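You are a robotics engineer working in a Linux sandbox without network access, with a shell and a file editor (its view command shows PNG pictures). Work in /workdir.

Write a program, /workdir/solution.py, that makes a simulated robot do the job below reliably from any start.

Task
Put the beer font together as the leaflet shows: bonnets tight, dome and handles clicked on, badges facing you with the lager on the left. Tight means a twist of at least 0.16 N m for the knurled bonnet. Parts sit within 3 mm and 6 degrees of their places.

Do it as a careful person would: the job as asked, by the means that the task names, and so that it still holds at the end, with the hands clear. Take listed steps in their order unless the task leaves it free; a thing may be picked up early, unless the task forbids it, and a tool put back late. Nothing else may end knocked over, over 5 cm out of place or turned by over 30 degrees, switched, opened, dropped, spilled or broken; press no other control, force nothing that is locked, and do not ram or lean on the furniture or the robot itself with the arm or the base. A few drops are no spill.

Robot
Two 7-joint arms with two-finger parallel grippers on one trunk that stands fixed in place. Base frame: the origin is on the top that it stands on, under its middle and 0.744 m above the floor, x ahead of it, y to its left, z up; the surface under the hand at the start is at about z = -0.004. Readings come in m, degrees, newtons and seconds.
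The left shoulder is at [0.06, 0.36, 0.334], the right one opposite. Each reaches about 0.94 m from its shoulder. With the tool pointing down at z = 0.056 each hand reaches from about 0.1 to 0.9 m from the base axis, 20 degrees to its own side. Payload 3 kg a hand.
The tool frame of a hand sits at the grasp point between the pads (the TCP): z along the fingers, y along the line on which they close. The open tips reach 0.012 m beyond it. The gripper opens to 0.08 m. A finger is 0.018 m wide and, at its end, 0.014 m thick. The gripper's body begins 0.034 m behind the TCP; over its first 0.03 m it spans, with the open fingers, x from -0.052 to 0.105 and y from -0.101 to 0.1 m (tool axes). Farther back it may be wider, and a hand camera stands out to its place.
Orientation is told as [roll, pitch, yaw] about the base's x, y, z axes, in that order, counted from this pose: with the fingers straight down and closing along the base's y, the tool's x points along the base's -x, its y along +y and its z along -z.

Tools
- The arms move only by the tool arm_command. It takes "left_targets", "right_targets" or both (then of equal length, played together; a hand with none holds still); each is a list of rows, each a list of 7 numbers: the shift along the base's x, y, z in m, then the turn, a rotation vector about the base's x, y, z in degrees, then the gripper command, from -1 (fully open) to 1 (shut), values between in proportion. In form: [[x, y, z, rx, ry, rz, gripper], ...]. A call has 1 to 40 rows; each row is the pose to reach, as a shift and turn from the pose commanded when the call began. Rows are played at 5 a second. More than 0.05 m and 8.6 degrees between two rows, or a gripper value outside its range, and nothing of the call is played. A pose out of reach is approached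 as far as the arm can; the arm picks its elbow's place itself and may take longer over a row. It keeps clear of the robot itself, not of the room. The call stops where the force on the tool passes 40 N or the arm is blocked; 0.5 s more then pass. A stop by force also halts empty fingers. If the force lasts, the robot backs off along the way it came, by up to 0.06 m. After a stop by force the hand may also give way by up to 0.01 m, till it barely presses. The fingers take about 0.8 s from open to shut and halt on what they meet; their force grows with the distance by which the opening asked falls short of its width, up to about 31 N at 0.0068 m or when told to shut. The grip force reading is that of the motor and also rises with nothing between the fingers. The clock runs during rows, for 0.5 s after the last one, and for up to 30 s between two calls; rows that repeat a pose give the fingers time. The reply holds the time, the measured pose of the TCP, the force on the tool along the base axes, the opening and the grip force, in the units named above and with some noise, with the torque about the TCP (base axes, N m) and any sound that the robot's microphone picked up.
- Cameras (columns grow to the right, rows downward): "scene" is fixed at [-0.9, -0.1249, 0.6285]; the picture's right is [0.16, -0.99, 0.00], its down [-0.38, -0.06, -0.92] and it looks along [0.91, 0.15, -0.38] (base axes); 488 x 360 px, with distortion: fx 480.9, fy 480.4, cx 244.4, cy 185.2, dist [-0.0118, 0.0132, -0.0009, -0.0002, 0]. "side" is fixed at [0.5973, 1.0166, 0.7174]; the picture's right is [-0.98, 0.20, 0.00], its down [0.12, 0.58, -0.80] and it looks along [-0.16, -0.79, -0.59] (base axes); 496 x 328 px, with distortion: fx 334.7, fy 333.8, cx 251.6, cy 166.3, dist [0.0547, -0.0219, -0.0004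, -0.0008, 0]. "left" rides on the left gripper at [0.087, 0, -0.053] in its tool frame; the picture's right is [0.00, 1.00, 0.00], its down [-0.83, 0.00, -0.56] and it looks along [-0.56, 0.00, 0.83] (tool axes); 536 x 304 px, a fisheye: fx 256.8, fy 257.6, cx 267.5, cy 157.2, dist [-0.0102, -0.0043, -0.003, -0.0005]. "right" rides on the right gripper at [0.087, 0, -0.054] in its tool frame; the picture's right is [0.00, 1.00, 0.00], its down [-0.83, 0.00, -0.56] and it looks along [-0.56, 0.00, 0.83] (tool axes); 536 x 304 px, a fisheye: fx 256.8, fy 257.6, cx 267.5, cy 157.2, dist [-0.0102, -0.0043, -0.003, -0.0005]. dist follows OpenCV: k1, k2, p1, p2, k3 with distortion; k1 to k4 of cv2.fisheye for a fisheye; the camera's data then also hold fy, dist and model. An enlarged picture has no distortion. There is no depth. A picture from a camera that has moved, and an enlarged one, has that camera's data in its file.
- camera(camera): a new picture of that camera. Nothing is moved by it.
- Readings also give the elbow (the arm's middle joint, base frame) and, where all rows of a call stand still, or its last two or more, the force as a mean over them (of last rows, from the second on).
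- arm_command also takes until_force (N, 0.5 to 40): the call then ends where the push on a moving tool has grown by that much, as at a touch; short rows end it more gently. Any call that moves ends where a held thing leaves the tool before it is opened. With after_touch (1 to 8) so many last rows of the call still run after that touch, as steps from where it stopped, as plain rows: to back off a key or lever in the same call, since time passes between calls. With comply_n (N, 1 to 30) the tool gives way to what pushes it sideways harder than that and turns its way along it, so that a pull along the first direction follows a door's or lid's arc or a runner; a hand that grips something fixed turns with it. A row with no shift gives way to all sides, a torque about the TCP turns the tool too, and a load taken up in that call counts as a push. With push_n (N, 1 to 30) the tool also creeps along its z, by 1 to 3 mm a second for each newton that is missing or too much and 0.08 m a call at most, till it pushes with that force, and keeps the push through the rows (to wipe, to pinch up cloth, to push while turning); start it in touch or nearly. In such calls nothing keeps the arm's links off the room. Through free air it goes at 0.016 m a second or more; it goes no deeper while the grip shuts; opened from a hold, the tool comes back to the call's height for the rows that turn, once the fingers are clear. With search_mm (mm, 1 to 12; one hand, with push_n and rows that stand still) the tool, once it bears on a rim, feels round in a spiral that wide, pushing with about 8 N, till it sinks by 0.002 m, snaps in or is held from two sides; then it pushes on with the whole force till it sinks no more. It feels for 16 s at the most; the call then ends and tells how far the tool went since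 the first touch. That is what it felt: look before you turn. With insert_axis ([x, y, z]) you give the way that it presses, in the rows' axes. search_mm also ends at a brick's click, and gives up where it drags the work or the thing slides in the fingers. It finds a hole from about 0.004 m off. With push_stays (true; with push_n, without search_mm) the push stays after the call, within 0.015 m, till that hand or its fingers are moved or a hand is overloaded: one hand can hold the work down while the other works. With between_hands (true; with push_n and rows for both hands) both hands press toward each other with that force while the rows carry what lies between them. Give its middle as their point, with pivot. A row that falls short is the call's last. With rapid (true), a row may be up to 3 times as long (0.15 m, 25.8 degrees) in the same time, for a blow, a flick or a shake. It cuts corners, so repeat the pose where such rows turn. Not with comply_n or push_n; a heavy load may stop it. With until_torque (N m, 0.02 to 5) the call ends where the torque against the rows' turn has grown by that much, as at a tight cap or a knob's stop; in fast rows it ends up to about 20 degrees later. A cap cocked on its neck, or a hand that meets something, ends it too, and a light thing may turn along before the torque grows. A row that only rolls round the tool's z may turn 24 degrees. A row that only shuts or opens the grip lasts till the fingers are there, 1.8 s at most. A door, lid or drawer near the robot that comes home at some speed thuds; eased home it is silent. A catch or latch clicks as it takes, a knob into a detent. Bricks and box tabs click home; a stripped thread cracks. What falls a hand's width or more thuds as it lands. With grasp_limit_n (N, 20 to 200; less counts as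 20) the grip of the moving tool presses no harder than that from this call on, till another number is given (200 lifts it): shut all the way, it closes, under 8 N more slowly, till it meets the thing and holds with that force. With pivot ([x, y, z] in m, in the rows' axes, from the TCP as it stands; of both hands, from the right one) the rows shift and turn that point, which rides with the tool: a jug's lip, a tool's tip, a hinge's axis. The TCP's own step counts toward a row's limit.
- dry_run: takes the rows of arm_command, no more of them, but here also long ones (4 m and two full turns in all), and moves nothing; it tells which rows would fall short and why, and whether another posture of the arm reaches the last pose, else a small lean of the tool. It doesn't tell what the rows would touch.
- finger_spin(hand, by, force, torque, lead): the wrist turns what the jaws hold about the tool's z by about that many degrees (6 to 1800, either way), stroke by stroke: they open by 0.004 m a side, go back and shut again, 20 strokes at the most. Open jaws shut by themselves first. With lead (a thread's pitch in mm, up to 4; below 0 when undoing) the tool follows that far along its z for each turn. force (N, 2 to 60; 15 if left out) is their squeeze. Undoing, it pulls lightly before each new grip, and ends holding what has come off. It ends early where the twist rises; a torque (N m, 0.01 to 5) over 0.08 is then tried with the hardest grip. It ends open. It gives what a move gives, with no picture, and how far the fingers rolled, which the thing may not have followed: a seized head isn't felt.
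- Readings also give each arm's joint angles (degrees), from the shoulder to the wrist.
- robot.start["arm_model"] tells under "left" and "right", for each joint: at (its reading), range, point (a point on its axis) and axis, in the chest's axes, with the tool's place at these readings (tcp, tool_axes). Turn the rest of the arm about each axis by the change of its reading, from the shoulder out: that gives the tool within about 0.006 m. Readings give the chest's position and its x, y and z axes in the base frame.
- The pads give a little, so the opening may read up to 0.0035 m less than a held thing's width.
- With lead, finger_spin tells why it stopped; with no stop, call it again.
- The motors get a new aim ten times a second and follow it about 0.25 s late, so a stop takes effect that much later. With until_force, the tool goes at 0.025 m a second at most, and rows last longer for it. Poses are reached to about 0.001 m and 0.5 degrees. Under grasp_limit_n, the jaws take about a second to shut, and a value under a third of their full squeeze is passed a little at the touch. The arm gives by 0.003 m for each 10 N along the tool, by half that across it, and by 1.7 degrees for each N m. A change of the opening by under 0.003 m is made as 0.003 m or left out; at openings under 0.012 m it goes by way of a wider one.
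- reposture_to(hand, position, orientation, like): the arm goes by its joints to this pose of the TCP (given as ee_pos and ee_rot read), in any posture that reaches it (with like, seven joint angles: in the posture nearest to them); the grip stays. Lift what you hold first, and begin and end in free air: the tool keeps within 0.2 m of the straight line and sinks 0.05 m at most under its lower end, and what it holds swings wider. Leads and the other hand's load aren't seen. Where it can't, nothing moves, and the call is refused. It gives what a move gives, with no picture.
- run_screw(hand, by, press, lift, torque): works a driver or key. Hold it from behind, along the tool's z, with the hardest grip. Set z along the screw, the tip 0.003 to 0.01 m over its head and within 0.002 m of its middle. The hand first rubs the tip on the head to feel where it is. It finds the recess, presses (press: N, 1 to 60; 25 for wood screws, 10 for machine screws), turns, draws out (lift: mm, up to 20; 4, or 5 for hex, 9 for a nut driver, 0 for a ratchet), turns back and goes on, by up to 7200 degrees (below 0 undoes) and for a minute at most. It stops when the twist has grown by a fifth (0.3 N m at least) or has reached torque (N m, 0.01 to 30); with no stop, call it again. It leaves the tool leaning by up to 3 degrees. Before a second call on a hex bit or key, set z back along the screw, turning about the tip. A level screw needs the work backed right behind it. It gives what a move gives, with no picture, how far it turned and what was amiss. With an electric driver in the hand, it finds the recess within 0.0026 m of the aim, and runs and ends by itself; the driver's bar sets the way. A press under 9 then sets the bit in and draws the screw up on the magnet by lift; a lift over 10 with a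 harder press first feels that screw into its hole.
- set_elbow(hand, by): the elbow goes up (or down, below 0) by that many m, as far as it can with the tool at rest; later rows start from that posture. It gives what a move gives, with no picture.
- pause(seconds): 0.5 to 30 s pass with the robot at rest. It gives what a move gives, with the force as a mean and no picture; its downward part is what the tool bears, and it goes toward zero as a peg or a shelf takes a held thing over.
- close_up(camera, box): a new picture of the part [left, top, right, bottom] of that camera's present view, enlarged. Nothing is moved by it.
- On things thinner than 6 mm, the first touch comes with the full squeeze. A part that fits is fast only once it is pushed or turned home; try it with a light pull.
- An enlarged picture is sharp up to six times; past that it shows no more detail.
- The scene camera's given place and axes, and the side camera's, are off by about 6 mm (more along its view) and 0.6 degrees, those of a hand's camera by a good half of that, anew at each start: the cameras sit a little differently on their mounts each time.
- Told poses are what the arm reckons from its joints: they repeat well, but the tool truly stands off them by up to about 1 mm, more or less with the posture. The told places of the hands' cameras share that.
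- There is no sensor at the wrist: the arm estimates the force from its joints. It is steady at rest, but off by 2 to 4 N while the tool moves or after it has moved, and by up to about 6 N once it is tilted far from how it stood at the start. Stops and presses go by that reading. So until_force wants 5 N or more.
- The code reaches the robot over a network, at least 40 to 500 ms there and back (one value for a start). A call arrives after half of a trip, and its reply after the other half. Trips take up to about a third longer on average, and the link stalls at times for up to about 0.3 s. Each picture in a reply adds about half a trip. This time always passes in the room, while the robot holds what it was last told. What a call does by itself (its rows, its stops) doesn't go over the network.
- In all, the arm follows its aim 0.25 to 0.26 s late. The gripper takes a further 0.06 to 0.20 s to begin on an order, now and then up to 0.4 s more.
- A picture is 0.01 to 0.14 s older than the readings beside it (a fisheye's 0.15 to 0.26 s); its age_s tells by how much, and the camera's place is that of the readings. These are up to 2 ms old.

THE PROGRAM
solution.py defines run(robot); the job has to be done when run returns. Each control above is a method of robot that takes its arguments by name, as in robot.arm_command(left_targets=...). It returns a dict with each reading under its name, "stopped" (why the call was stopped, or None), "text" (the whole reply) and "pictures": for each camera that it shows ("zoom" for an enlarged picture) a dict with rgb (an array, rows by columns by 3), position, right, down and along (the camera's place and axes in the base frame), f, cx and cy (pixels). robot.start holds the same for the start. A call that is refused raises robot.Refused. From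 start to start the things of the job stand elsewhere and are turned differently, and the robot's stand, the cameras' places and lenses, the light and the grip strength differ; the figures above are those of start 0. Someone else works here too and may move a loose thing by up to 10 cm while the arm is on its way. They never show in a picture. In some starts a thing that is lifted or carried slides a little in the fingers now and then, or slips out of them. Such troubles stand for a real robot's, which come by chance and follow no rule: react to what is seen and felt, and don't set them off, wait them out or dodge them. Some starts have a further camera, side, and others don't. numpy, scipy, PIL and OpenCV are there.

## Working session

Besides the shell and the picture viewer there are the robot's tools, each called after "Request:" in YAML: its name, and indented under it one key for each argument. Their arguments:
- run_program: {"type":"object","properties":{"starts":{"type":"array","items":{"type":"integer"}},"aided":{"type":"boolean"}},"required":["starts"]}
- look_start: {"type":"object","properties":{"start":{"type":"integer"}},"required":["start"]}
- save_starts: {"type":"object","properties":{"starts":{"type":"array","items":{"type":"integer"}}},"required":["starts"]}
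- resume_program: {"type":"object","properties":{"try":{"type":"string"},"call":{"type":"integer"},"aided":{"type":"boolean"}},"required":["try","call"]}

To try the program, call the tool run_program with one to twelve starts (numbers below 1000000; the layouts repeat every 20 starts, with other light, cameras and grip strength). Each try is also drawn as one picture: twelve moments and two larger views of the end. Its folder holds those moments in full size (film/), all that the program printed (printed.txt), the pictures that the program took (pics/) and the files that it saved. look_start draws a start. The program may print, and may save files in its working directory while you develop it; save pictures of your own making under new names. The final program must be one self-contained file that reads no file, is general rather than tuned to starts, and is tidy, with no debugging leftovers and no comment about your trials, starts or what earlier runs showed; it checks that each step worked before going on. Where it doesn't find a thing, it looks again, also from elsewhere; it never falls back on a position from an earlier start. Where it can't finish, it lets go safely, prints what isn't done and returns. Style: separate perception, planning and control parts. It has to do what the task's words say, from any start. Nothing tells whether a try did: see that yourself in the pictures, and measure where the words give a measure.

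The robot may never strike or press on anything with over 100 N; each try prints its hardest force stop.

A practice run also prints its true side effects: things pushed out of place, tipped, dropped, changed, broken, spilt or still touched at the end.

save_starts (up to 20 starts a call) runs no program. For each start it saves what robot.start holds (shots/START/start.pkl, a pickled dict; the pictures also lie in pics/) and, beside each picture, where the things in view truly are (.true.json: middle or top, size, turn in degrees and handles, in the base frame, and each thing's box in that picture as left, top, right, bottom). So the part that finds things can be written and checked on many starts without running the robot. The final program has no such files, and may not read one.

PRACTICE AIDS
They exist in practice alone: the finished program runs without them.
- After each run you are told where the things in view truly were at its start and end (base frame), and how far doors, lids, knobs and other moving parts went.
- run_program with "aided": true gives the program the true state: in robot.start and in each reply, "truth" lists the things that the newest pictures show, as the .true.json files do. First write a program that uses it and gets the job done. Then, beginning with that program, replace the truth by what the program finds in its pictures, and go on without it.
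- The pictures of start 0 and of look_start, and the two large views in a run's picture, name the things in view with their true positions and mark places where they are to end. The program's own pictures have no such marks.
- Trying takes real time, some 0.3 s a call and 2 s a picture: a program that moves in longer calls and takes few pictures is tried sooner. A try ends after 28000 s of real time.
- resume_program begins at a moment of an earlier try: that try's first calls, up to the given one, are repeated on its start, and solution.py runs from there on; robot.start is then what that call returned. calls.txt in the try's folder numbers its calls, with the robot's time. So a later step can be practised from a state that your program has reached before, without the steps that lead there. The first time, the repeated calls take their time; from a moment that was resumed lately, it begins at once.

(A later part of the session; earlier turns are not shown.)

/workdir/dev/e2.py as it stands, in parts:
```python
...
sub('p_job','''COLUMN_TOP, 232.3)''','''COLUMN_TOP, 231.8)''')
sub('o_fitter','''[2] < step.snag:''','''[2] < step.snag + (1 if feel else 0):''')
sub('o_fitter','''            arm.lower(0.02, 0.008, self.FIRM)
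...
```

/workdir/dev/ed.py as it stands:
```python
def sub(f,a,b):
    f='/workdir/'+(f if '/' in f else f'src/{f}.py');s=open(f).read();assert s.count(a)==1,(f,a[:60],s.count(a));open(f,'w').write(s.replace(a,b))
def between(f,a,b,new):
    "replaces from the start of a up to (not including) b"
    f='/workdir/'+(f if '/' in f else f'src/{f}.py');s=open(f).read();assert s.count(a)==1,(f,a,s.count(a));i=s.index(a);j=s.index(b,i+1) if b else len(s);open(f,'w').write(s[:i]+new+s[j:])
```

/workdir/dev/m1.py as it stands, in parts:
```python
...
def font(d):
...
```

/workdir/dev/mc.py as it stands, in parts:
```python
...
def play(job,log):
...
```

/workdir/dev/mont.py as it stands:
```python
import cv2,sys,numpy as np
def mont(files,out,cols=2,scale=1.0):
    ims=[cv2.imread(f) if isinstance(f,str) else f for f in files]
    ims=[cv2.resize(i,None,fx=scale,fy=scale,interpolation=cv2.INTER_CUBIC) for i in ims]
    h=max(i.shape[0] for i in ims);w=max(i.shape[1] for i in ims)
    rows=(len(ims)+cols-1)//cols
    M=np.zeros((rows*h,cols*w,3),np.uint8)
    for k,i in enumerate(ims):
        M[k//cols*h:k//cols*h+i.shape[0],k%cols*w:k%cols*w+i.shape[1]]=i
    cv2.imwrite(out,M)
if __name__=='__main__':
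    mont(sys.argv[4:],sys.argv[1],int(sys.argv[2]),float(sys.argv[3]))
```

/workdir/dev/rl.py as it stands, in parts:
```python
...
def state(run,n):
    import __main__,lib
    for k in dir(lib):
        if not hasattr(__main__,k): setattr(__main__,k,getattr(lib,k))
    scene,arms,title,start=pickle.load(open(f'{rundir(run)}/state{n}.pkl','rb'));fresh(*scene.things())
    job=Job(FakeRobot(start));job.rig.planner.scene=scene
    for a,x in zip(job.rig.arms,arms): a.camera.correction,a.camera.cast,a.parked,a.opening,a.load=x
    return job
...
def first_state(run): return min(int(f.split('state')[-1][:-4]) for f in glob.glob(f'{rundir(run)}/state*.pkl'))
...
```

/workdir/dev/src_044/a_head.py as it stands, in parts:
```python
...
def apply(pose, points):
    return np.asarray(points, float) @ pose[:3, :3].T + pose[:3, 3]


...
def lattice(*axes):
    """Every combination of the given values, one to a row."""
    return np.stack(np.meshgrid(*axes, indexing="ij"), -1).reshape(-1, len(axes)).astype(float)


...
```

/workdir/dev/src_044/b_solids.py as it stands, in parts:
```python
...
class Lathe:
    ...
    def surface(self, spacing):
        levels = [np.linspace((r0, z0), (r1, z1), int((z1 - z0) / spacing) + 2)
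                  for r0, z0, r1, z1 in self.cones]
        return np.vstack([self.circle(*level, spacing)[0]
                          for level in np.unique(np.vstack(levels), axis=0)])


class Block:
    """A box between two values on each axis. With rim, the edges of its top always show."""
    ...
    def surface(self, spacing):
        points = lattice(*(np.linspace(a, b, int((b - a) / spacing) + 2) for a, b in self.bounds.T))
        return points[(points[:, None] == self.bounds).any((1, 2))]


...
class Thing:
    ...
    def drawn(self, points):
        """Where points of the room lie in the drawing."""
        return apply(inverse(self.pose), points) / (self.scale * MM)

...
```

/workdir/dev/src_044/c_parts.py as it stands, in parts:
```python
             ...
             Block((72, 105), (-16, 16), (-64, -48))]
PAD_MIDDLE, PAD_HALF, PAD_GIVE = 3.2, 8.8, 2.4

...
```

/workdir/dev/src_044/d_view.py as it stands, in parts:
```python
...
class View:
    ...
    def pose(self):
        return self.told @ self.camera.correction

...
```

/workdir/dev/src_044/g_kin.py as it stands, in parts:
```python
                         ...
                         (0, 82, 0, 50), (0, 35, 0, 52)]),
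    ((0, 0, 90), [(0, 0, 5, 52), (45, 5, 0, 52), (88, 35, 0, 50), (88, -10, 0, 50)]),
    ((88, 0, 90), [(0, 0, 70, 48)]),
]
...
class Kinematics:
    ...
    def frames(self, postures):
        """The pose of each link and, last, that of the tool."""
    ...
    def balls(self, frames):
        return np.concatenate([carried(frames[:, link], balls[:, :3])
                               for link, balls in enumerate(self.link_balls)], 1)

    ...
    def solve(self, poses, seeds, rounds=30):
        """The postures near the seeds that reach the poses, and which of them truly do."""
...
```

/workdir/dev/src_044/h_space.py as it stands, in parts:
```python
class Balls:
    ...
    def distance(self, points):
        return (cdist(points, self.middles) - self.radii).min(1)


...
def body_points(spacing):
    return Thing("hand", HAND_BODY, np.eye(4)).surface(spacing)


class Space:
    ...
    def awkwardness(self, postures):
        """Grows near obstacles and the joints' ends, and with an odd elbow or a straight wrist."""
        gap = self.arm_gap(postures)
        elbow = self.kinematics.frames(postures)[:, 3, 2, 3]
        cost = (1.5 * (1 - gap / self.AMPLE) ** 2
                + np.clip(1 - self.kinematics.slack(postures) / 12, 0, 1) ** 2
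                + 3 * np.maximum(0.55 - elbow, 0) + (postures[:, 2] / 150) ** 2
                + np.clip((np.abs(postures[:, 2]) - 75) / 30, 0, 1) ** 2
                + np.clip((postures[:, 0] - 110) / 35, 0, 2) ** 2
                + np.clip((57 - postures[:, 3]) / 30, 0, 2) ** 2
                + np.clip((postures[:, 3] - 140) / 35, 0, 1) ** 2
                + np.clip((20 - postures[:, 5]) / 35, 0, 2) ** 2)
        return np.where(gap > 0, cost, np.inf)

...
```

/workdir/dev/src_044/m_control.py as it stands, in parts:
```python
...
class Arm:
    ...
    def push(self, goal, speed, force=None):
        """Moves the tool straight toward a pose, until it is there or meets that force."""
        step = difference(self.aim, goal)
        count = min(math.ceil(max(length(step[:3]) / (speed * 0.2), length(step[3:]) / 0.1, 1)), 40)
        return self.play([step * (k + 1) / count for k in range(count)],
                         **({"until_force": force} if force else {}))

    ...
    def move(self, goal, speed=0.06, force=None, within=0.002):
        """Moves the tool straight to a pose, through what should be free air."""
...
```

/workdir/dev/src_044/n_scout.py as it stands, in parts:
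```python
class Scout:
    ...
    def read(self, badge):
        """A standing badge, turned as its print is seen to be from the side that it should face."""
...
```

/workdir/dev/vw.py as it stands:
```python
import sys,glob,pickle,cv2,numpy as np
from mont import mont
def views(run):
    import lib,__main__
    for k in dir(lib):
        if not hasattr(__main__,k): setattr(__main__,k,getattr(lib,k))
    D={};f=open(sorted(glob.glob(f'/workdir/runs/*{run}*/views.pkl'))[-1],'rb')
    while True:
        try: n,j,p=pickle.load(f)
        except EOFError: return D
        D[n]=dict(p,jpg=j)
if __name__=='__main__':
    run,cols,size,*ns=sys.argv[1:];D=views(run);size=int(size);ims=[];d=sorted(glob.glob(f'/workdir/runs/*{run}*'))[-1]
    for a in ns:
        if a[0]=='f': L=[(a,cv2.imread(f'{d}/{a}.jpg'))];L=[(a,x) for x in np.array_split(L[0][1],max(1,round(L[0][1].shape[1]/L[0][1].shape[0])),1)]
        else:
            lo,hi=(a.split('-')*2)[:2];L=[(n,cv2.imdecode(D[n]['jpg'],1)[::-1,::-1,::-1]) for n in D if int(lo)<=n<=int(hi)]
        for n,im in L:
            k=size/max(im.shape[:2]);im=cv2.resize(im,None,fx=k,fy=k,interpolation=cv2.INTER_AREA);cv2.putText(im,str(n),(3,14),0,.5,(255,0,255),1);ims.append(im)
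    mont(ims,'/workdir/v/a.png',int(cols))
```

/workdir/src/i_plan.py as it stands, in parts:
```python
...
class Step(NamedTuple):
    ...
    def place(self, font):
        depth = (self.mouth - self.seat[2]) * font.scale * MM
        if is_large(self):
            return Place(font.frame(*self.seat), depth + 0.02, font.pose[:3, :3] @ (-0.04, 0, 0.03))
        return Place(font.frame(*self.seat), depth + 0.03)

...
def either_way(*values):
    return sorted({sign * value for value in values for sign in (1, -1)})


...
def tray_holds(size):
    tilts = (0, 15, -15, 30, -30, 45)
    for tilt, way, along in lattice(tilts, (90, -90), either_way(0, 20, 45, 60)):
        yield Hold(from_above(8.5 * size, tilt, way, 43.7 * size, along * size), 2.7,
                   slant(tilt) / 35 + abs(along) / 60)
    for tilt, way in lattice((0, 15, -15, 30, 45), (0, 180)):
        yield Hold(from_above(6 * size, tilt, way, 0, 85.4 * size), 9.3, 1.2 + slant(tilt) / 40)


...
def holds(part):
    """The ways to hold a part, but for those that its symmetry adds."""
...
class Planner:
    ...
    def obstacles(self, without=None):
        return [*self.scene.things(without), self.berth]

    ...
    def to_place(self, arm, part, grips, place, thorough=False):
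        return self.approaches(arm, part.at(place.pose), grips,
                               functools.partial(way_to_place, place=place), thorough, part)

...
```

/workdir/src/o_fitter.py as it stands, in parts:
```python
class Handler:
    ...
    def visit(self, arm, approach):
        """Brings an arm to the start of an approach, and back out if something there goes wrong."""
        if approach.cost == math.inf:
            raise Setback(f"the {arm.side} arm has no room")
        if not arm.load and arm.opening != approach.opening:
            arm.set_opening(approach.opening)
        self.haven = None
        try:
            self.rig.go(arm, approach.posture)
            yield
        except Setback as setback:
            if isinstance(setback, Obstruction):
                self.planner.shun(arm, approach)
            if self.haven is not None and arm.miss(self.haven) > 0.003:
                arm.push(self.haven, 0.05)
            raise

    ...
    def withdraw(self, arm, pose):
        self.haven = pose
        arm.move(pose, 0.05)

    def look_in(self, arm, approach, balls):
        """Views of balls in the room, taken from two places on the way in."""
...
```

```bash
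cd /workdir; cat dev/rl.py; ls runs/046_start47/*.pkl | head -50; ls runs/046_start47/film; grep -A12 '^243 ' runs/046_start47/texts.txt | cut -c1-400 | head -40
```

```text
"loads views and scenes saved by a run"
from lib import *
import vw,functools
@functools.lru_cache(None)
def allviews(run): return vw.views(run)
def rundir(run): return sorted(glob.glob(f'/workdir/runs/{run}*'))[-1]
def mk(run,p):
    c=Cam();c.correction=p['corr'];c.cast=p['cast'];v=unpack(dict(p,jpg=allviews(run)[p['n']]['jpg']),c);v.hand=p['more'];v.n=p['n'];return v
def fresh(*things):
    for t in things:
        if t.kind in KINDS: t.solids=KINDS[t.kind].solids
        if t.kind=='font': t.solids=font_shape()
        if t.kind=='stand': t.solids=stand_shape()
        if t.kind=='beyond': t.solids=beyond_shape()
        if t.kind=='rack': t.solids=rack_shape()
def seekdata(run,name):
    allviews(run);P,S=pickle.load(open(f'{rundir(run)}/{name}.pkl','rb'));fresh(*S.things());V=[mk(run,p) for p in P];S.mask(V);return V,S
def fits(run):
    allviews(run);f=open(f'{rundir(run)}/fits.pkl','rb')
    while True:
        try: k,who,g,th,P,oth=pickle.load(f)
        except EOFError: return
        fresh(g,th,*oth);yield k,who,g,th,P,oth
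def colours(v,pts):
    px=v.project(pts);r,g,b=((5.0+sample(v.smooth,px))/v.camera.cast).T
    return np.stack([np.log(r/g),np.log(g/b),np.maximum(r,g)/v.light],1)[v.seen(px)>.9]
class FakeRobot:
    def __init__(s,start): s.start=start
def state(run,n):
    import __main__,lib
    for k in dir(lib):
        if not hasattr(__main__,k): setattr(__main__,k,getattr(lib,k))
    scene,arms,title,start=pickle.load(open(f'{rundir(run)}/state{n}.pkl','rb'));fresh(*scene.things())
    job=Job(FakeRobot(start));job.rig.planner.scene=scene
    for a,x in zip(job.rig.arms,arms): a.camera.correction,a.camera.cast,a.parked,a.opening,a.load=x
    return job
def zoom(v,th,p,r,size=330,others=()):
    m=th.point(*p);c=v.project(m);k=size/(2*r/v.pixel_size(m));M=np.array([[k,0,size/2-k*c[0]],[0,k,size/2-k*c[1]]])
    im=cv2.warpAffine((255*(v.rgb[...,::-1]/255.)**0.8).astype(np.uint8),M,(size,size),flags=cv2.INTER_CUBIC)
    P,_=v.outline(th,r/10,others)
    for u,w in (v.project(P)-c)*k+size/2: cv2.circle(im,(int(u*16),int(w*16)),12,(0,255,0),-1,cv2.LINE_AA,4)
    return im[::-1,::-1]
def truth(run,n=60):
    "truth at the last call up to n, merged"
    T=None
    for l in open(f'{rundir(run)}/truth.txt'):
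        k,r=l.split(' ',1)
        if int(k)>n and T: break
        r=eval(r)
        if T is None or len(r)>=len(T)-3: T=r
    return T
def first_state(run): return min(int(f.split('state')[-1][:-4]) for f in glob.glob(f'{rundir(run)}/state*.pkl'))
@functools.lru_cache(None)
def truths(run):
    return [(int(l.split(' ',1)[0]),l.split(' ',1)[1]) for l in open(f'{rundir(run)}/truth.txt')]
def true_at(run,n,kind,near):
    for k,r in sorted(truths(run),key=lambda x:(abs(x[0]-n)))[:6]:
        c=[x for x in eval(r) if kind in x['name']]
        if c: return min(c,key=lambda x:length(x['centre']-near))
def centre(t): return t.point(t.drawn(t.corners()).min(0)/2+t.drawn(t.corners()).max(0)/2)
RUNS=sorted(f.split('/')[-2] for f in glob.glob('/workdir/runs/*/fits.pkl') if glob.glob(f.replace('fits.pkl','truth.txt')) and glob.glob(f.replace('fits.pkl','views.pkl')))
def cases(kind=None,who=None,runs=None):
    for run in runs or RUNS:
        try:
            for k,w,g,th,P,oth in fits(run):
                if (kind is None or g.kind in kind) and (who is None or w in who):
                    yield run,k,w,g,th,[mk(run,p) for p in P],oth,true_at(run,P[-1]['n'],g.kind,centre(th))
        except (KeyError,AttributeError,TypeError) as e: print('skip',run,repr(e))
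        allviews.cache_clear()
def at_truth(t,x):
    "upright thing moved to its true place"
    p=turn('z',x['yaw']+90*(t.kind in('tray','grid')));t=t.at(p);return t.at(shift(x['centre']-centre(t))@p)
runs/046_start47/fits.pkl
runs/046_start47/scene143.pkl
runs/046_start47/scene173.pkl
runs/046_start47/scene199.pkl
runs/046_start47/scene261.pkl
runs/046_start47/scene262.pkl
runs/046_start47/scene307.pkl
runs/046_start47/scene354.pkl
runs/046_start47/scene389.pkl
runs/046_start47/scene423.pkl
runs/046_start47/scene478.pkl
runs/046_start47/scene514.pkl
runs/046_start47/scene546.pkl
runs/046_start47/scene573.pkl
runs/046_start47/scene580.pkl
runs/046_start47/scene618.pkl
runs/046_start47/scene682.pkl
runs/046_start47/scene721.pkl
runs/046_start47/scene756.pkl
runs/046_start47/scene791.pkl
runs/046_start47/scene824.pkl
runs/046_start47/seek143_seal.pkl
runs/046_start47/seek173_tray.pkl
runs/046_start47/seek514_seal.pkl
runs/046_start47/seek66_bonn.pkl
runs/046_start47/seek66_cide.pkl
runs/046_start47/seek66_dome.pkl
runs/046_start47/seek66_grid.pkl
runs/046_start47/seek66_hand.pkl
runs/046_start47/seek66_lage.pkl
runs/046_start47/seek66_pist.pkl
runs/046_start47/seek66_seal.pkl
runs/046_start47/seek66_tray.pkl
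runs/046_start47/state261.pkl
runs/046_start47/state354.pkl
runs/046_start47/state389.pkl
runs/046_start47/state423.pkl
runs/046_start47/state478.pkl
runs/046_start47/state546.pkl
runs/046_start47/state618.pkl
runs/046_start47/state66.pkl
runs/046_start47/state682.pkl
runs/046_start47/state721.pkl
runs/046_start47/state756.pkl
runs/046_start47/state791.pkl
runs/046_start47/state824.pkl
runs/046_start47/views.pkl
00_0s.png
01_41s.png
02_124s.png
03_177s.png
04_273s.png
05_417s.png
06_534s.png
07_735s.png
08_1065s.png
09_1332s.png
10_1567s.png
11_1745s.png
243 time: 483.2
left_ee_pos: [0.1462, 0.8478, 0.4678]
left_ee_rot: [0.0, 0.0, 80.1]
left_force: [0.4, 0.0, -1.5]
left_moment: [0.0, 0.2, 0.01]
left_width: 0.018
left_gripper_force: 0.1
left_joint angles: [-81.2, -12.0, 1.0, 112.0, 0.2, 80.0, -0.1]
left_elbow: [0.0641, 0.3741, 0.66]
right_ee_pos: [0.1318, 0.1528, 0.0536]
right_ee_rot: [0.3, 0.0, 50.1]
right_force: [1.8, 0.6, -1.5]
right_moment: [0.13, 0.36, 0.36]
```

```bash
cd /workdir; grep -A25 '^243 ' runs/046_start47/texts.txt | tail -14 | cut -c1-300;  grep -A25 '^244 ' runs/046_start47/texts.txt | tail -17 | grep -E 'joint|pos' | cut -c1-300; grep -E "#25[0-9] " runs/046_start27/log.txt | grep -v pause | sed -E 's/M \[[^]]*\] //' | cut -c1-330
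```

```text
right_moment: [0.13, 0.36, 0.36]
right_width: 0.018
right_gripper_force: 0.0
right_joint angles: [111.4, 28.5, -26.0, 131.5, 29.8, 25.3, 10.7]
right_elbow: [0.015, -0.1459, 0.5761]
right joints allow a turn about the tool's z of: [80.0, -280.0]
chest position: [0.0001, -0.0, 0.3341]
chest axes: [[1.0, 0.0, 0.0], [0.0, 1.0, 0.0], [0.0, 0.0, 1.0]]
stops so far: 1, the hardest at 75 N
stopped in row 4 (right hand): the force on the tool passed its limit at 75 N (the readings are from after the stop); the commanded pose is now the measured one
244 time: 484.4
left_ee_pos: [0.1462, 0.8479, 0.4678]
left_ee_rot: [0.0, 0.0, 80.1]
left_force: [0.5, -0.1, -1.3]
right_ee_pos: [0.1334, 0.1542, 0.0567]
right_joint angles: [110.7, 28.0, -25.7, 131.4, 29.8, 25.5, 9.8]
right joints allow a turn about the tool's z of: [80.0, -280.0]
chest position: [0.0001, -0.0, 0.3341]
stopped in row 1 (right hand): the force on the tool passed its limit at 45 N (the readings are from after the stop); the commanded pose is now the measured one
left_ee_pos: [0.1462, 0.8479, 0.4678]
  #251 t551/657 arm_c r 2x[-0.6, -1.6, -17.3] until_force=12 [133.1, 152.3, 31.4] F [-0.6, -1.6, -1.4] w 3.1 30.9   R [2.2, 0.3, -130.2]  
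  #252 t553/658 arm_c r 10x[0.0, 0.0, -20.8] until_force=7 [132.9, 152.5, 26.0] F [-1.1, -2.2, -2.2] w 3.1 30.8   R [2.3, 0.2, -130.2] STOP row 5 (right uf) 
  #253 t558/663 arm_c r 3x[0.0, 0.0, 0.0] push_n=8 search_mm=4 insert_axis=[0, 0, -1] [132.7, 153.8, 25.9] F [-1.9, -1.4, -1.9] w 3.1 31.2   R [1.8, 0.2, -130.1] STOP row 3 (right hand): the arm was blocked (hand on something outside); the commanded pose is now the measured one EXTRA {'the right tool went since the first touch':
  #254 t559/665 arm_c r 7x[0.0, 0.0, -15.2] until_force=7 [132.8, 154.1, 26.1] F [-0.6, -2.3, -2.3] w 3.1 31.0   R [1.7, 0.2, -130.1] STOP row 2 (right uf) EXTRA {'the right wrist leant on something, up to 40 N': '', 'hardest press of base, trunk or arm so far': '44 N'}
  #255 t560/666 arm_c r 2x[0.4, -1.1, 1.0] [133.1, 152.5, 27.2] F [-0.4, -1.8, -2.9] w 3.1 30.7   R [1.7, 0.2, -130.0]  EXTRA {'the right wrist leant on something, up to 5 N': '', 'hardest press of base, trunk or arm so far': '44 N'}
  #256 t562/667 arm_c r 3x[0.0, 0.0, 0.0] [133.2, 152.8, 27.0] F [0.3, -1.9, -0.5] w 19.1 0.0   R [1.7, 0.2, -129.9]  EXTRA {'the right wrist leant on something, up to 12 N': '', 'hardest press of base, trunk or arm so far': '44 N'}
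  #257 t564/668 arm_c r 4x[-0.6, 0.8, 34.9] [133.3, 153.4, 61.9] F [1.1, -1.2, -0.8] w 19.1 0.0   R [1.7, -0.2, -130.5]  EXTRA {'the right wrist leant on something, up to 26 N': '', 'hardest press of base, trunk or arm so far': '44 N'}
```

```bash
cd /workdir/dev; cat > t80.py <<'E'
from rl import *
job=state('046_start47',261);S=job.rig.scene;arm=job.rig.arms[1];K=arm.kinematics
print('font',S.font.pose[:3,3]*1e3,np.degrees(np.arctan2(S.font.pose[1,0],S.font.pose[0,0])),S.font.scale)
for q in ([113,29,-27,130,30,26,12],[111.4, 28.5, -26.0, 131.5, 29.8, 25.3, 10.7],[110.7, 28.0, -25.7, 131.4, 29.8, 25.5, 9.8]):
    fr=K.frames(np.array(q,float));B=K.balls(fr)[0];print(q,fr[0,-1,:3,3]*1e3)
    out=[]
    for o in job.rig.planner.obstacles():
        d=o.distance(B)-K.radii
        for i in np.flatnonzero((d<0.025)&(K.ball_link>=2)): out.append((round(d[i]*1e3,1),o.kind,int(K.ball_link[i]),int(i),(B[i]*1e3).round().tolist()))
        P=apply(fr[0,-1],body_points(0.005));d=o.distance(P)
        if d.min()<0.025: out.append((round(d.min()*1e3,1),o.kind,'body',(body_points(0.005)[d.argmin()]*1e3).round().tolist(),(P[d.argmin()]*1e3).round().tolist()))
    for x in sorted(out,key=lambda x:x[0]): print('   ',x)
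E
python3 t80.py
```

```text
font [266.306  69.33   -1.34 ] -40.09892948758173 1.0490713131500313
[113, 29, -27, 130, 30, 26, 12] [125.669 163.904  58.404]
    (np.float64(6.2), 'font', 'body', [24.0, -90.0, -145.0], [179.0, 85.0, 202.0])
    (np.float64(6.7), 'berth', 'body', [-32.0, 101.0, -65.0], [69.0, 253.0, 125.0])
[111.4, 28.5, -26.0, 131.5, 29.8, 25.3, 10.7] [131.759 152.655  53.443]
    (np.float64(3.7), 'font', 'body', [32.0, -76.0, -105.0], [170.0, 79.0, 158.0])
    (np.float64(18.0), 'font', 5, 23, [94.0, 73.0, 260.0])
    (np.float64(18.2), 'berth', 'body', [-32.0, 101.0, -65.0], [75.0, 242.0, 119.0])
    (np.float64(19.8), 'font', 5, 24, [111.0, 114.0, 265.0])
[110.7, 28.0, -25.7, 131.4, 29.8, 25.5, 9.8] [133.713 154.431  56.983]
    (np.float64(6.7), 'font', 'body', [32.0, -76.0, -105.0], [174.0, 80.0, 161.0])
    (np.float64(17.6), 'berth', 'body', [-32.0, 101.0, -65.0], [77.0, 243.0, 123.0])
    (np.float64(17.7), 'font', 5, 23, [97.0, 74.0, 264.0])
    (np.float64(20.5), 'font', 5, 24, [115.0, 115.0, 269.0])
```

View /workdir/runs/046_start47/film/06_534s.png

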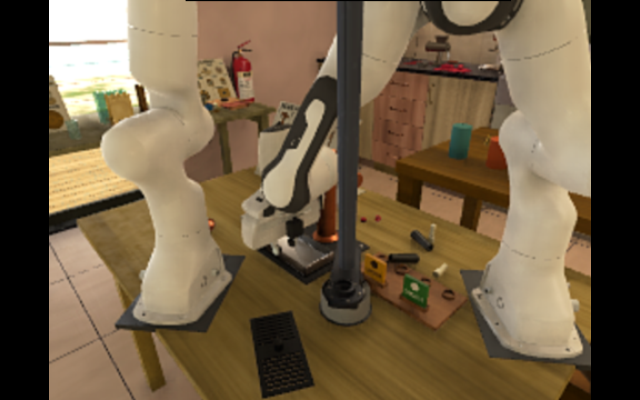

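```bash
cd /workdir/dev; grep -A16 '^253 ' ../runs/046_start27/texts.txt | grep right_joint; ls ../runs/046_start27/state*.pkl | head -3; ls ../runs/046_start27/scene*.pkl | head -8; grep -E '^(CHOOSE|SHIFT)' ../runs/046_start27/log.txt | head -12 | cut -c1-150;  grep -E '^(CHOOSE|SHIFT)' ../runs/046_start47/log.txt | head -12 | cut -c1-150; cat lib.py | head -30
```

```text
../runs/046_start27/state264.pkl
../runs/046_start27/state371.pkl
../runs/046_start27/state405.pkl
../runs/046_start27/scene180.pkl
../runs/046_start27/scene209.pkl
../runs/046_start27/scene264.pkl
../runs/046_start27/scene265.pkl
../runs/046_start27/scene323.pkl
../runs/046_start27/scene371.pkl
../runs/046_start27/scene405.pkl
../runs/046_start27/scene438.pkl
SHIFT seal 20.74982767276363 ('right', 9.0, array([ 0.37, -0.03, -0.  ]))
SHIFT seal 20.360848650725504 ('right', 9.0, array([ 0.4 , -0.12, -0.  ]))
SHIFT tray 11.489182863087906 ('left', np.float64(0.0), array([ 0.43, -0.12, -0.  ]))
CHOOSE @180 drip tray ('left', 'tilt', 0, 0.0, 0.14, 0.017) 14s
SHIFT tray 11.479774714357376 ('left', np.float64(0.0), array([ 0.43, -0.12, -0.  ]))
CHOOSE @209 drip tray ('right', 'tilt', 0, 0.33, 0.32, 0.017) 9s
SHIFT grid 11.313824211479018 ('left', np.float64(1.12), array([ 0.37, -0.12, -0.  ]))
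CHOOSE @264 drip grid ('right', 'tilt', 28, 1.12, 3.35, 0.031) 14s
SHIFT grid 11.084866493301275 ('left', np.float64(1.12), array([ 0.37, -0.12, -0.  ]))
CHOOSE @265 drip grid ('left', 'tilt', 28, 1.12, 0.76, 0.031) 14s
SHIFT grid 8.40076828349662 ('left', np.float64(0.0), array([ 0.43, -0.12, -0.  ]))
CHOOSE @323 drip grid ('right', 'tilt', 28, 1.12, 0.13, 0.031) 11s
SHIFT seal 23.16242547920264 ('right', 9.0, array([ 0.37, -0.03, -0.  ]))
SHIFT seal 20.821135148039147 ('right', 9.0, array([ 0.4 , -0.12, -0.  ]))
SHIFT tray 11.781379506564061 ('left', np.float64(0.0), array([ 0.46,  0.36, -0.  ]))
CHOOSE @143 drip tray ('left', 'tilt', 0, 0.0, 0.13, 0.017) 13s
SHIFT tray 11.78849720640872 ('left', np.float64(0.0), array([ 0.46,  0.36, -0.  ]))
CHOOSE @173 drip tray ('left', 'tilt', 0, 0.0, 0.14, 0.017) 15s
SHIFT tray 11.726379811953654 ('left', np.float64(0.0), array([ 0.46,  0.36, -0.  ]))
CHOOSE @199 drip tray ('right', 'tilt', 0, 0.33, 0.74, 0.017) 13s
SHIFT grid 14.229402294120566 ('right', np.float64(1.6), array([ 0.46, -0.09, -0.  ]))
CHOOSE @261 drip grid ('right', 'tilt', 28, 1.12, 3.3, 0.031) 14s
SHIFT grid 14.095003028009415 ('right', np.float64(0.8), array([ 0.46, -0.09, -0.  ]))
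CHOOSE @262 drip grid ('right', 'tilt', -10, 0.8, 3.1, 0.031) 14s
import os
os.environ["OMP_NUM_THREADS"]=os.environ["OPENBLAS_NUM_THREADS"]="1"
import glob,os
for _f in sorted(glob.glob('/workdir/src/*.py')):
    exec(compile(open(_f).read(),_f,'exec'),globals())
import pickle
from mont import mont
class Cam:
    def __init__(s): s.correction=np.eye(4);s.cast=np.array([1,.9,.8])
def draw(view,things,spacing=1.5e-3,scale=1,flip=True,color=(0,255,0)):
    im=cv2.resize(view.rgb[...,::-1],None,fx=scale,fy=scale,interpolation=cv2.INTER_CUBIC)
    for t in things:
        P,_=view.outline(t,spacing)
        for u,v in (view.project(P)+0.5)*scale-0.5:
            cv2.circle(im,(int(u*16),int(v*16)),8,color,-1,cv2.LINE_AA,4)
    return im[::-1,::-1].copy() if flip else im
def unpack(p,cam):
    rgb=cv2.imdecode(p['jpg'],1);T=p['told']
    pic=dict(rgb=rgb,f=p['f'],cx=p['cx'],cy=p['cy'],position=T[:3,3],right=T[:3,0],down=T[:3,1],along=T[:3,2])
    v=View(pic,cam,*p['hand']);v.side=p['side']
    return v
np.set_printoptions(suppress=True,linewidth=170,precision=3)
def crops(V,th,n=3,size=260,others=(),dots=True,grow=1.5):
    m,r=th.ball();out=[]
    V=sorted([v for v in V if v.seen(v.project(m)[None])[0]>0],key=lambda v:v.pixel_size(m)-v.contains(v.project(m),r/v.pixel_size(m)))
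    for v in V[:n]:
        c=v.project(m);k=size/(2*grow*r/v.pixel_size(m));M=np.array([[k,0,size/2-k*c[0]],[0,k,size/2-k*c[1]]])
        im=cv2.warpAffine((255*(v.rgb[...,::-1]/255.)**0.7).astype(np.uint8),M,(size,size),flags=cv2.INTER_CUBIC)
        P,_=v.outline(th,r/12,others)
        if dots:
```

```bash
cd /workdir/dev; grep -A22 '^253 ' ../runs/046_start27/texts.txt | grep -E 'right_(joint|ee)'; cat > t81.py <<'E'
from rl import *
import sys,time
def near(job,arm,q):
    K=arm.kinematics;fr=K.frames(np.array(q,float));B=K.balls(fr)[0];out=[]
    for o in job.rig.planner.obstacles():
        if o.kind in('tray','grid'): continue
        d=o.distance(B)-K.radii
        for i in np.flatnonzero((d<0.02)&(K.ball_link>=2)): out.append((float(round(d[i]*1e3,1)),o.kind,int(i)))
        P=apply(fr[0,-1],body_points(0.005));d=o.distance(P)
        if d.min()<0.015: out.append((float(round(d.min()*1e3,1)),o.kind,(body_points(0.005)[d.argmin()]*1e3).round().astype(int).tolist()))
    return sorted(out,key=lambda x:x[0])[:4]
for run,n in (('046_start27',264),('046_start47',261)):
    job=state(run,n);S=job.rig.scene;P=job.rig.planner;step=job.steps[0]
    tray=S.fitted.pop(step);place=step.place(S.font)
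    print(run,'font',S.font.pose[:3,3]*1e3,np.degrees(np.arctan2(S.font.pose[1,0],S.font.pose[0,0])),S.font.scale)
    H=holds(tray);res=[]
    for arm in job.rig.arms:
        for h,a in zip(H,P.to_place(arm,tray,H,place,True)):
            if a.cost<math.inf: res.append((h.cost+a.cost,arm,h,a))
    for c,arm,h,a in sorted(res,key=lambda x:x[0])[:8]:
        print(f'{c:.1f}',arm.side,f'h{h.cost:.2f}',(h.grip[:3,3]*1e3).round(),'z',h.grip[:3,2].round(2),'x',h.grip[:3,0].round(2),S.font.drawn(a.poses[2,:3,3]).round())
        q=a.posture
        for i,p in enumerate(a.poses):
            q=arm.kinematics.solve(p[None],q[None])[0][0]
            if i in(2,3): print('      ',i,near(job,arm,q))
E
python3 t81.py
```

```text
right_ee_pos: [0.1327, 0.1538, 0.0259]
right_ee_rot: [1.8, 0.2, -130.1]
right_joint angles: [106.1, 32.0, -20.6, 130.0, 24.7, 22.5, -164.6]
046_start27 font [266.798  68.675  -1.572] -40.13732811877386 1.0488133081444881
9.3 right h0.33 [46. 21. 21.] z [ 0.  0. -1.] x [-0.  1.  0.] [-149.  -20.   26.]
       2 [(9.7, 'font', 24), (10.9, 'font', 23), (12.4, 'font', [24, -75, -145])]
       3 [(4.7, 'font', [32, -76, -105])]
9.3 right h0.33 [46. 21. 21.] z [ 0.  0. -1.] x [-0. -1.  0.] [-149.  -20.   26.]
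       2 [(9.7, 'font', 24), (10.9, 'font', 23), (12.4, 'font', [-24, 75, -145])]
       3 [(4.7, 'font', [-32, 76, -105])]
11.4 right h1.18 [46. 45. 23.] z [-0.    0.26 -0.97] x [-0.    0.97  0.26] [-149.  -43.   28.]
       2 [(11.6, 'font', [32, -76, -105]), (14.8, 'font', 23), (17.6, 'stand', 15)]
       3 [(11.1, 'berth', [-32, 101, -105]), (11.3, 'font', [32, -76, -74])]
11.8 right h1.61 [46. 45. 23.] z [ 0.    0.26 -0.97] x [-0.   -0.97 -0.26] [-149.  -43.   28.]
       2 [(11.6, 'font', [-32, 76, -105]), (14.5, 'font', 23), (19.1, 'stand', 15)]
       3 [(11.1, 'berth', [32, -101, -105]), (11.3, 'font', [-32, 76, -74])]
046_start47 font [266.306  69.33   -1.34 ] -40.09892948758173 1.0490713131500313
9.3 right h0.33 [46. 21. 21.] z [ 0.  0. -1.] x [-0. -1.  0.] [-149.  -20.   26.]
       2 [(9.6, 'font', 24), (10.8, 'font', 23), (12.5, 'font', [-24, 75, -145])]
       3 [(4.8, 'font', [-32, 76, -105])]
9.3 right h0.33 [46. 21. 21.] z [ 0.  0. -1.] x [-0.  1.  0.] [-149.  -20.   26.]
       2 [(9.6, 'font', 24), (10.8, 'font', 23), (12.5, 'font', [24, -75, -145])]
       3 [(4.8, 'font', [32, -76, -105])]
11.4 right h1.18 [46. 45. 23.] z [-0.    0.26 -0.97] x [-0.    0.97  0.26] [-149.  -43.   28.]
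       2 [(11.6, 'font', [32, -76, -105]), (14.9, 'font', 23), (16.3, 'stand', 15)]
       3 [(10.5, 'berth', [-32, 101, -105]), (11.3, 'font', [32, -76, -74])]
11.8 right h1.61 [46. 45. 23.] z [ 0.    0.26 -0.97] x [-0.   -0.97 -0.26] [-149.  -43.   28.]
       2 [(11.6, 'font', [-32, 76, -105]), (14.7, 'font', 23), (17.3, 'stand', 15)]
       3 [(10.5, 'berth', [32, -101, -105]), (11.3, 'font', [-32, 76, -74])]
```

```bash
cd /workdir/dev; cat > t82.py <<'E'
from rl import *
exec(open('t81.py').read().split('for run,n')[0])
job=state('046_start27',264);arm=job.rig.arms[1];S=job.rig.scene
q=[106.1, 32.0, -20.6, 130.0, 24.7, 22.5, -164.6]
print(near(job,arm,q))
fr=arm.kinematics.frames(np.array(q,float))[0]
P=S.font.surface(0.003);P=P[P[:,2]>.13]
for link in (4,5,6):
    L=apply(np.linalg.inv(fr[link]),P)*1e3
    b=arm.kinematics.link_balls[link]*1e3
    d=(cdist(L,b[:,:3])-b[:,3]).min(1);o=np.argsort(d)
    print(link,[(round(float(d[i])),L[i].round().astype(int).tolist(),S.font.drawn(P[i]).round().astype(int).tolist()) for i in o[:60:10]])
E
python3 t82.py; grep -E "#(24[0-9]|23[5-9]) " ../runs/046_start27/log.txt | grep -v pause | sed -E 's/M \[[^]]*\] //' | cut -c1-200
```

```text
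[(6.2, 'font', 23), (11.0, 'font', 24), (11.4, 'font', [-32, 81, -105])]
4 [(44, [-9, -55, 31], [-87, -69, 201]), (45, [-11, -58, 26], [-85, -69, 207]), (45, [-10, -54, 37], [-88, -66, 196]), (46, [-7, -59, 27], [-83, -71, 204]), (47, [-20, -58, 27], [-87, -60, 209]), (47, [-2, -56, 40], [-85, -72, 191])]
5 [(6, [20, -14, 58], [-85, -69, 212]), (8, [15, -15, 61], [-80, -73, 212]), (9, [23, -23, 57], [-86, -66, 204]), (10, [20, -31, 55], [-87, -69, 196]), (11, [27, -28, 55], [-89, -64, 199]), (12, [32, -14, 59], [-86, -58, 212])]
6 [(34, [-25, -75, 48], [-87, -55, 180]), (36, [-22, -76, 42], [-88, -58, 185]), (38, [-31, -75, 42], [-83, -50, 185]), (38, [-22, -76, 36], [-88, -58, 191]), (38, [-28, -81, 57], [-81, -56, 172]), (39, [-28, -81, 54], [-81, -56, 174])]
  #235 t534/639 repos r  [151.6, 172.3, 346.4] F [0.9, -3.2, -2.4] w 3.1 31.1 [110, -9, -35, 130, 34, 49, -139]  R [-26.6, -20.2, -163.6]  
  #236 t536/641 repos r  [28.2, 159.3, 297.4] F [2.9, -0.7, -2.3] w 3.1 30.7 [115, -5, -29, 133, 36, 50, -165]  R [-27.9, -12.1, -129.0]  
  #237 t537/642 repos r  [66.4, 163.6, 202.3] F [0.8, -0.3, -3.5] w 3.1 30.7 [113, 7, -26, 132, 24, 44, -153]  R [-10.1, -8.7, -137.3]  
  #238 t538/643 repos r  [74.1, 196.7, 145.3] F [0.6, -0.6, -3.3] w 3.1 31.2 [114, 18, -26, 129, 23, 31, -160]  R [-6.7, 1.7, -129.5]  
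  #239 t540/644 repos r  [123.7, 165.1, 120.3] F [-0.7, -2.1, -2.7] w 3.1 30.9 [111, 20, -28, 130, 23, 36, -172]  R [-3.2, -3.3, -123.2]  
  #240 t541/645 repos r  [169.1, 158.3, 80.0] F [2.5, -0.2, -3.3] w 3.1 30.7 [110, 26, -29, 131, 26, 28, -160]  R [-0.2, 0.9, -140.5]  
  #241 t542/646 repos r  [128.1, 159.2, 54.9] F [-1.9, -1.1, -3.5] w 3.1 31.5 [110, 29, -25, 130, 24, 27, -163]  R [1.8, -0.6, -130.7]  
  #245 t546/650 arm_c r 1x[5.7, -5.2, -6.1] until_force=12 [133.3, 154.0, 48.6] F [-1.5, -1.9, -2.7] w 3.1 30.4   R [1.9, -0.3, -130.8]  
```

```bash
cd /workdir/dev; cat t74.py; cat ed.py; sed -n 1,200p mc.py; grep -n "HAND_BODY" ../src/*.py
```

```text
from mc import *
for l in eval(sys.argv[1]):
    job=state(L[l],first_state(L[l]));S=job.rig.scene;t=time.time()
    r=[(x.kind,(x.origin*1e3).round().tolist()) for x in job.in_the_way(job.steps[0],[p for p in S.loose if p.kind=='tray'][0])]
    print(l,r,f'{time.time()-t:.0f}s',end='; ',flush=True)
    if l==7: log=[];print(play(job,log),log)
def sub(f,a,b):
    f='/workdir/'+(f if '/' in f else f'src/{f}.py');s=open(f).read();assert s.count(a)==1,(f,a[:60],s.count(a));open(f,'w').write(s.replace(a,b))
def between(f,a,b,new):
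    "replaces from the start of a up to (not including) b"
    f='/workdir/'+(f if '/' in f else f'src/{f}.py');s=open(f).read();assert s.count(a)==1,(f,a,s.count(a));i=s.index(a);j=s.index(b,i+1) if b else len(s);open(f,'w').write(s[:i]+new+s[j:])
from lay import *
import sys,time
L=layouts();JOBS={l:state(r,first_state(r)) for l,r in L.items()};SC={l:j.rig.scene for l,j in JOBS.items()}
def yaw(p): return math.degrees(math.atan2(p[1,0],p[0,0]))
def synth(seed):
    R=np.random.default_rng(seed)
    while True:
        rot=seed%3==0;l=R.choice([0,6,7]) if rot else R.choice([k for k in L if k not in(0,6,7)]);B=SC[l];o=B.font.origin+[*R.normal(0,.015,2),0];y=yaw(B.font.pose)+R.normal(0,3)
        if rot and seed%12==0: o[1]*=-1;y*=-1
        o[2]=R.uniform(-.011,-.001)
        job=state(L[l],first_state(L[l]));S=job.rig.scene;F=shift(o)@turn('z',y);M=F@inverse(S.font.pose)
        for t in [S.font,S.rack,S.beyond,*S.leaflets,*S.loose]: t.pose=M@t.pose
        if min(S.stand.distance(t.surface(.01)).min() for t in (S.font,S.rack))>.005: break
    S.ground=[c for t in (S.font,S.rack,*S.leaflets) for c in t.corners()]+[(.1,.4,0),(.1,-.4,0)]
    S.loose=[t for t in S.loose if is_badge(t)]
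    for kind in 'tray grid dome bonnet bonnet handle handle piston piston seal seal'.split():
        while True:
            O=SC[R.choice(list(L))];c=[t for t in O.loose if t.kind==kind];t=c[R.integers(len(c))]
            p=apply(F@inverse(O.font.pose),t.ball()[0])+[*R.normal(0,.025,2),0];p[2]=S.table
            rest=KINDS[kind].rests[int(is_lying(t))];n=resting(kind,rest,S.font.scale)[0];n=n.at(shift(p)@turn('z',R.uniform(0,360))@n.pose)
            pts=n.surface(.005)
            if all(x.distance(pts).min()>(.001 if x is S.stand else .006) for x in S.things()) and all(n.distance(x.ball()[0][None])[0]>.01 and x.distance(p[None])[0]>.01 for x in S.loose): break
        S.loose.append(n);S.ground.append(n.origin)
    return job
def routed(P,arm,a,b,load=None,without=None):
    sp=P.space(arm,load,without);return bool(sp.route(a,b) or sp.detour(a,b))
def last(arm,A):
    q=A.posture[None]
    for p in A.poses: q,_=arm.kinematics.solve(p[None],q)
    return q[0]
def play(job,log):
    P=job.rig.planner;S=P.scene;bad=[]
    for step in job.steps:
        for n in range(7):
            parts=[p for p in S.loose if p.kind==step.kind]
            plan=next(filter(None,job.plans_for(step,parts)),None)
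            if plan is None: break
            arm=plan.arm;place=plan.stopover or step.place(S.font);arm.readings[arm.side+'_width']=plan.approach.opening
            if plan.approach.cost>2 and not routed(P,arm,PARKED,plan.approach.posture): log.append(f'{step.title}:noway');P.shun(arm,plan.approach);continue
            S.loose.remove(plan.part);arm.load=plan.part.at(inverse(plan.hold.grip));arm.readings[arm.side+'_width']=min(plan.hold.width,.06 if plan.part.kind!='seal' else .016)-.0015
            A=P.to_release(arm,place)
            ok=A.cost<math.inf and (max(A.cost,plan.approach.cost)<2 or routed(P,arm,last(arm,plan.approach),A.posture,arm.load))
            arm.load=None
            for a in P.arms: a.parked=a is not arm
            if not ok: log.append(f'{step.title}:nocarry');S.loose.append(plan.part);P.shun(arm,plan.approach);continue
            if plan.stopover or plan.approach.cost>6 or A.cost>6: log.append(f"{plan.part.kind}{'>' if plan.stopover else ''}({plan.hold.cost:.0f},{plan.approach.cost:.0f},{A.cost:.0f})")
            if plan.stopover is None: S.fitted[step]=plan.part.at(place.pose);break
            t=plan.part.at(place.pose)
            if 10<angle_between(t.axis,UP)<50: t=t.at(shift(*t.origin[:2],S.table))
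            S.loose.append(t)
        if step not in S.fitted:
            t=[p for p in S.loose if p.kind==step.kind][0];bad.append((step.title,(t.ball()[0][:2]*1e3).round().tolist(),S.font.drawn(t.ball()[0])[:2].round().tolist()));S.loose.remove(t);S.fitted[step]=t.at(step.place(S.font).pose)
        if step.kind=='bonnet':
            r=P.to_regrasp(S.fitted[step])
            if r.hold.cost>0 or r.approach.cost>5: log.append(f'screw({r.hold.cost:.0f},{r.approach.cost:.0f})')
    return bad
if __name__=='__main__':
    for seed in eval(sys.argv[1]):
        t=time.time();job=synth(seed);log=[];bad=play(job,log);F=job.rig.scene.font
        print(seed,round(yaw(F.pose)),'FAIL' if bad else 'ok',*bad,'|',*log,f'{time.time()-t:.0f}s',flush=True)
../src/c_parts.py:155:HAND_BODY = [Block((-23, 23), (-101, 101), (-65, -34)), Block((-32, 32), (-101, 101), (-105, -65)),
../src/d_view.py:26:        self.hand = [Thing("hand", finger_shape(opening) + HAND_BODY[:1], tool)]
../src/h_space.py:20:    return Thing("hand", HAND_BODY, np.eye(4)).surface(spacing)
```

```bash
cd /workdir/dev; cp -r ../src src_046; python3 - <<'E'
from ed import *
between('c_parts','HAND_BODY = [','PAD_MIDDLE, PAD_HALF','''HAND_BODY = [Block((-23, 23), (-101, 101), (-65, -34)), Block((-32, 32), (-101, 101), (-105, -65)),
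             Block((-33, 33), (-88, 88), (-145, -105)), Block((-54, -23), (-18, 18), (-92, -50)),
             Block((32, 72), (-8, 8), (-112, -75)), Block((72, 112), (-16, 16), (-98, -64)),
             Block((72, 105), (-16, 16), (-64, -48))]
''')
sub('g_kin','''    ((0, 0, 90), [(0, 0, 5, 52), (45, 5, 0, 52), (88, 35, 0, 50), (88, -10, 0, 50)]),
    ((88, 0, 90), [(0, 0, 70, 48)]),''','''    ((0, 0, 90), [(0, 0, 10, 52), (45, 0, 3, 52), (88, 35, 0, 50), (88, -10, 0, 50)]),
    ((88, 0, 90), [(0, 0, 74, 49)]),''')
sub('h_space','''        cost = (1.5 * (1 - gap / self.AMPLE) ** 2
''','''        cost = (1.5 * (1 - gap / self.AMPLE) ** 2 + 1.5 * np.clip(1 - gap / 0.008, 0, 1) ** 2
''')
sub('i_plan','''    tilts = (0, 15, -15, 30, -30, 45)
    for tilt, way, along in lattice(tilts, (90, -90), either_way(0, 20, 45, 60)):''','''    tilts = (0, 8, -8, 15, -15, 30, -30, 45)
    for tilt, way, along in lattice(tilts, (90, -90), either_way(0, 18, 32, 45, 60)):''')
sub('o_fitter','''                arm.push(self.haven, 0.05)
''','''                arm.push(self.haven, 0.05, None if arm.load else self.BUMP)
''')
sub('o_fitter','''        arm.move(pose, 0.05)

''','''        arm.move(pose, 0.05, None if arm.load else self.BUMP)

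''')
E
python3 t81.py
```

```text
046_start27 font [266.798  68.675  -1.572] -40.13732811877386 1.0488133081444881
11.9 right h0.76 [46. 33. 22.] z [-0.    0.14 -0.99] x [-0.    0.99  0.14] [-149.  -31.   27.]
       2 [(9.7, 'font', [33, -78, -109]), (9.9, 'font', 23), (13.3, 'font', 24), (18.7, 'stand', 15)]
       3 [(7.1, 'font', [33, -78, -123]), (13.5, 'berth', [-32, 101, -96])]
12.0 right h0.99 [46. 33. 22.] z [ 0.    0.14 -0.99] x [-0.   -0.99 -0.14] [-149.  -31.   27.]
       2 [(9.7, 'font', [-33, 78, -109]), (10.4, 'font', 23), (13.5, 'font', 24), (16.9, 'stand', 15)]
       3 [(7.1, 'font', [-33, 78, -123]), (13.5, 'berth', [32, -101, -96])]
12.7 right h1.61 [46. 45. 23.] z [ 0.    0.26 -0.97] x [-0.   -0.97 -0.26] [-149.  -43.   28.]
       2 [(10.4, 'font', [-33, 78, -109]), (10.7, 'font', 23), (16.2, 'stand', 15), (18.3, 'font', 24)]
       3 [(11.1, 'berth', [32, -101, -105]), (11.3, 'font', [-32, 76, -74])]
13.1 right h1.18 [46. 45. 23.] z [-0.    0.26 -0.97] x [-0.    0.97  0.26] [-149.  -43.   28.]
       2 [(9.3, 'stand', 15), (10.4, 'font', [33, -78, -109]), (12.1, 'font', 23), (19.0, 'font', 24)]
       3 [(11.1, 'berth', [-32, 101, -105]), (11.3, 'font', [32, -76, -74])]
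046_start47 font [266.306  69.33   -1.34 ] -40.09892948758173 1.0490713131500313
11.9 right h0.76 [46. 33. 22.] z [-0.    0.14 -0.99] x [-0.    0.99  0.14] [-149.  -31.   27.]
       2 [(9.7, 'font', [33, -78, -109]), (10.1, 'font', 23), (13.4, 'font', 24), (17.4, 'stand', 15)]
       3 [(7.1, 'font', [33, -78, -123]), (12.8, 'berth', [-32, 101, -96])]
12.0 right h0.99 [46. 33. 22.] z [ 0.    0.14 -0.99] x [-0.   -0.99 -0.14] [-149.  -31.   27.]
       2 [(9.7, 'font', [-33, 78, -109]), (10.3, 'font', 23), (13.5, 'font', 24), (16.5, 'stand', 15)]
       3 [(7.1, 'font', [-33, 78, -123]), (12.8, 'berth', [32, -101, -96])]
12.2 right h1.18 [46. 45. 23.] z [-0.    0.26 -0.97] x [-0.    0.97  0.26] [-149.  -43.   28.]
       2 [(10.4, 'font', [33, -78, -109]), (11.2, 'font', 23), (12.9, 'stand', 15), (18.6, 'font', 24)]
       3 [(10.5, 'berth', [-32, 101, -105]), (11.3, 'font', [32, -76, -74])]
12.6 right h1.61 [46. 45. 23.] z [ 0.    0.26 -0.97] x [-0.   -0.97 -0.26] [-149.  -43.   28.]
       2 [(10.4, 'font', [-33, 78, -109]), (11.4, 'font', 23), (11.9, 'stand', 15), (18.7, 'font', 24)]
       3 [(10.5, 'berth', [32, -101, -105]), (11.3, 'font', [-32, 76, -74])]
```

```bash
cd /workdir/dev; cat > t83.py <<'E'
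from mc import *
for l in eval(sys.argv[1]):
    job=state(L[l],first_state(L[l]));t=time.time();log=[]
    try: bad=play(job,log)
    except IndexError: bad='missing part'
    print(l,bad,*log,f'{time.time()-t:.0f}s',flush=True)
E
(python3 t83.py 'range(0,20,2)' > /tmp/a.txt 2>&1 &  python3 t83.py 'range(1,20,2)' > /tmp/b.txt 2>&1; wait); cat /tmp/a.txt /tmp/b.txt | cut -c1-260
```

```text
Still running in the background as job /tmp/bash_jobs.1000/757ead22580c (pid 19054).
```

```bash
cat /tmp/a.txt /tmp/b.txt | cut -c1-260
```

```text
0 [] grid>(2,1,0) grid(2,1,11) handle>(2,1,0) 236s
2 [] 68s
4 [] handle>(7,1,0) 73s
6 [] grid>(1,2,0) grid(2,0,6) handle>(2,0,0) 200s
8 [] 37s
10 [] piston>(8,9,0) dome(0,6,0) handle>(7,3,0) 178s
12 [] tray>(1,1,1) 61s
14 [] tray>(1,2,0) grid>(0,1,1) 104s
16 [] 38s
18 [] 52s
1 [] handle>(6,1,0) 150s
3 [] seal>(6,5,2) 106s
5 [] 98s
7 [] seal>(9,11,0) seal>(9,13,0) tray>(0,0,0) tray(1,1,11) drip grid:noway drip grid:noway grid>(1,1,0) grid(1,8,6) piston>(7,1,0) 492s
9 [] 43s
11 [] handle>(6,0,0) handle>(6,1,0) 89s
13 [] seal(2,6,1) handle>(5,3,0) 215s
```

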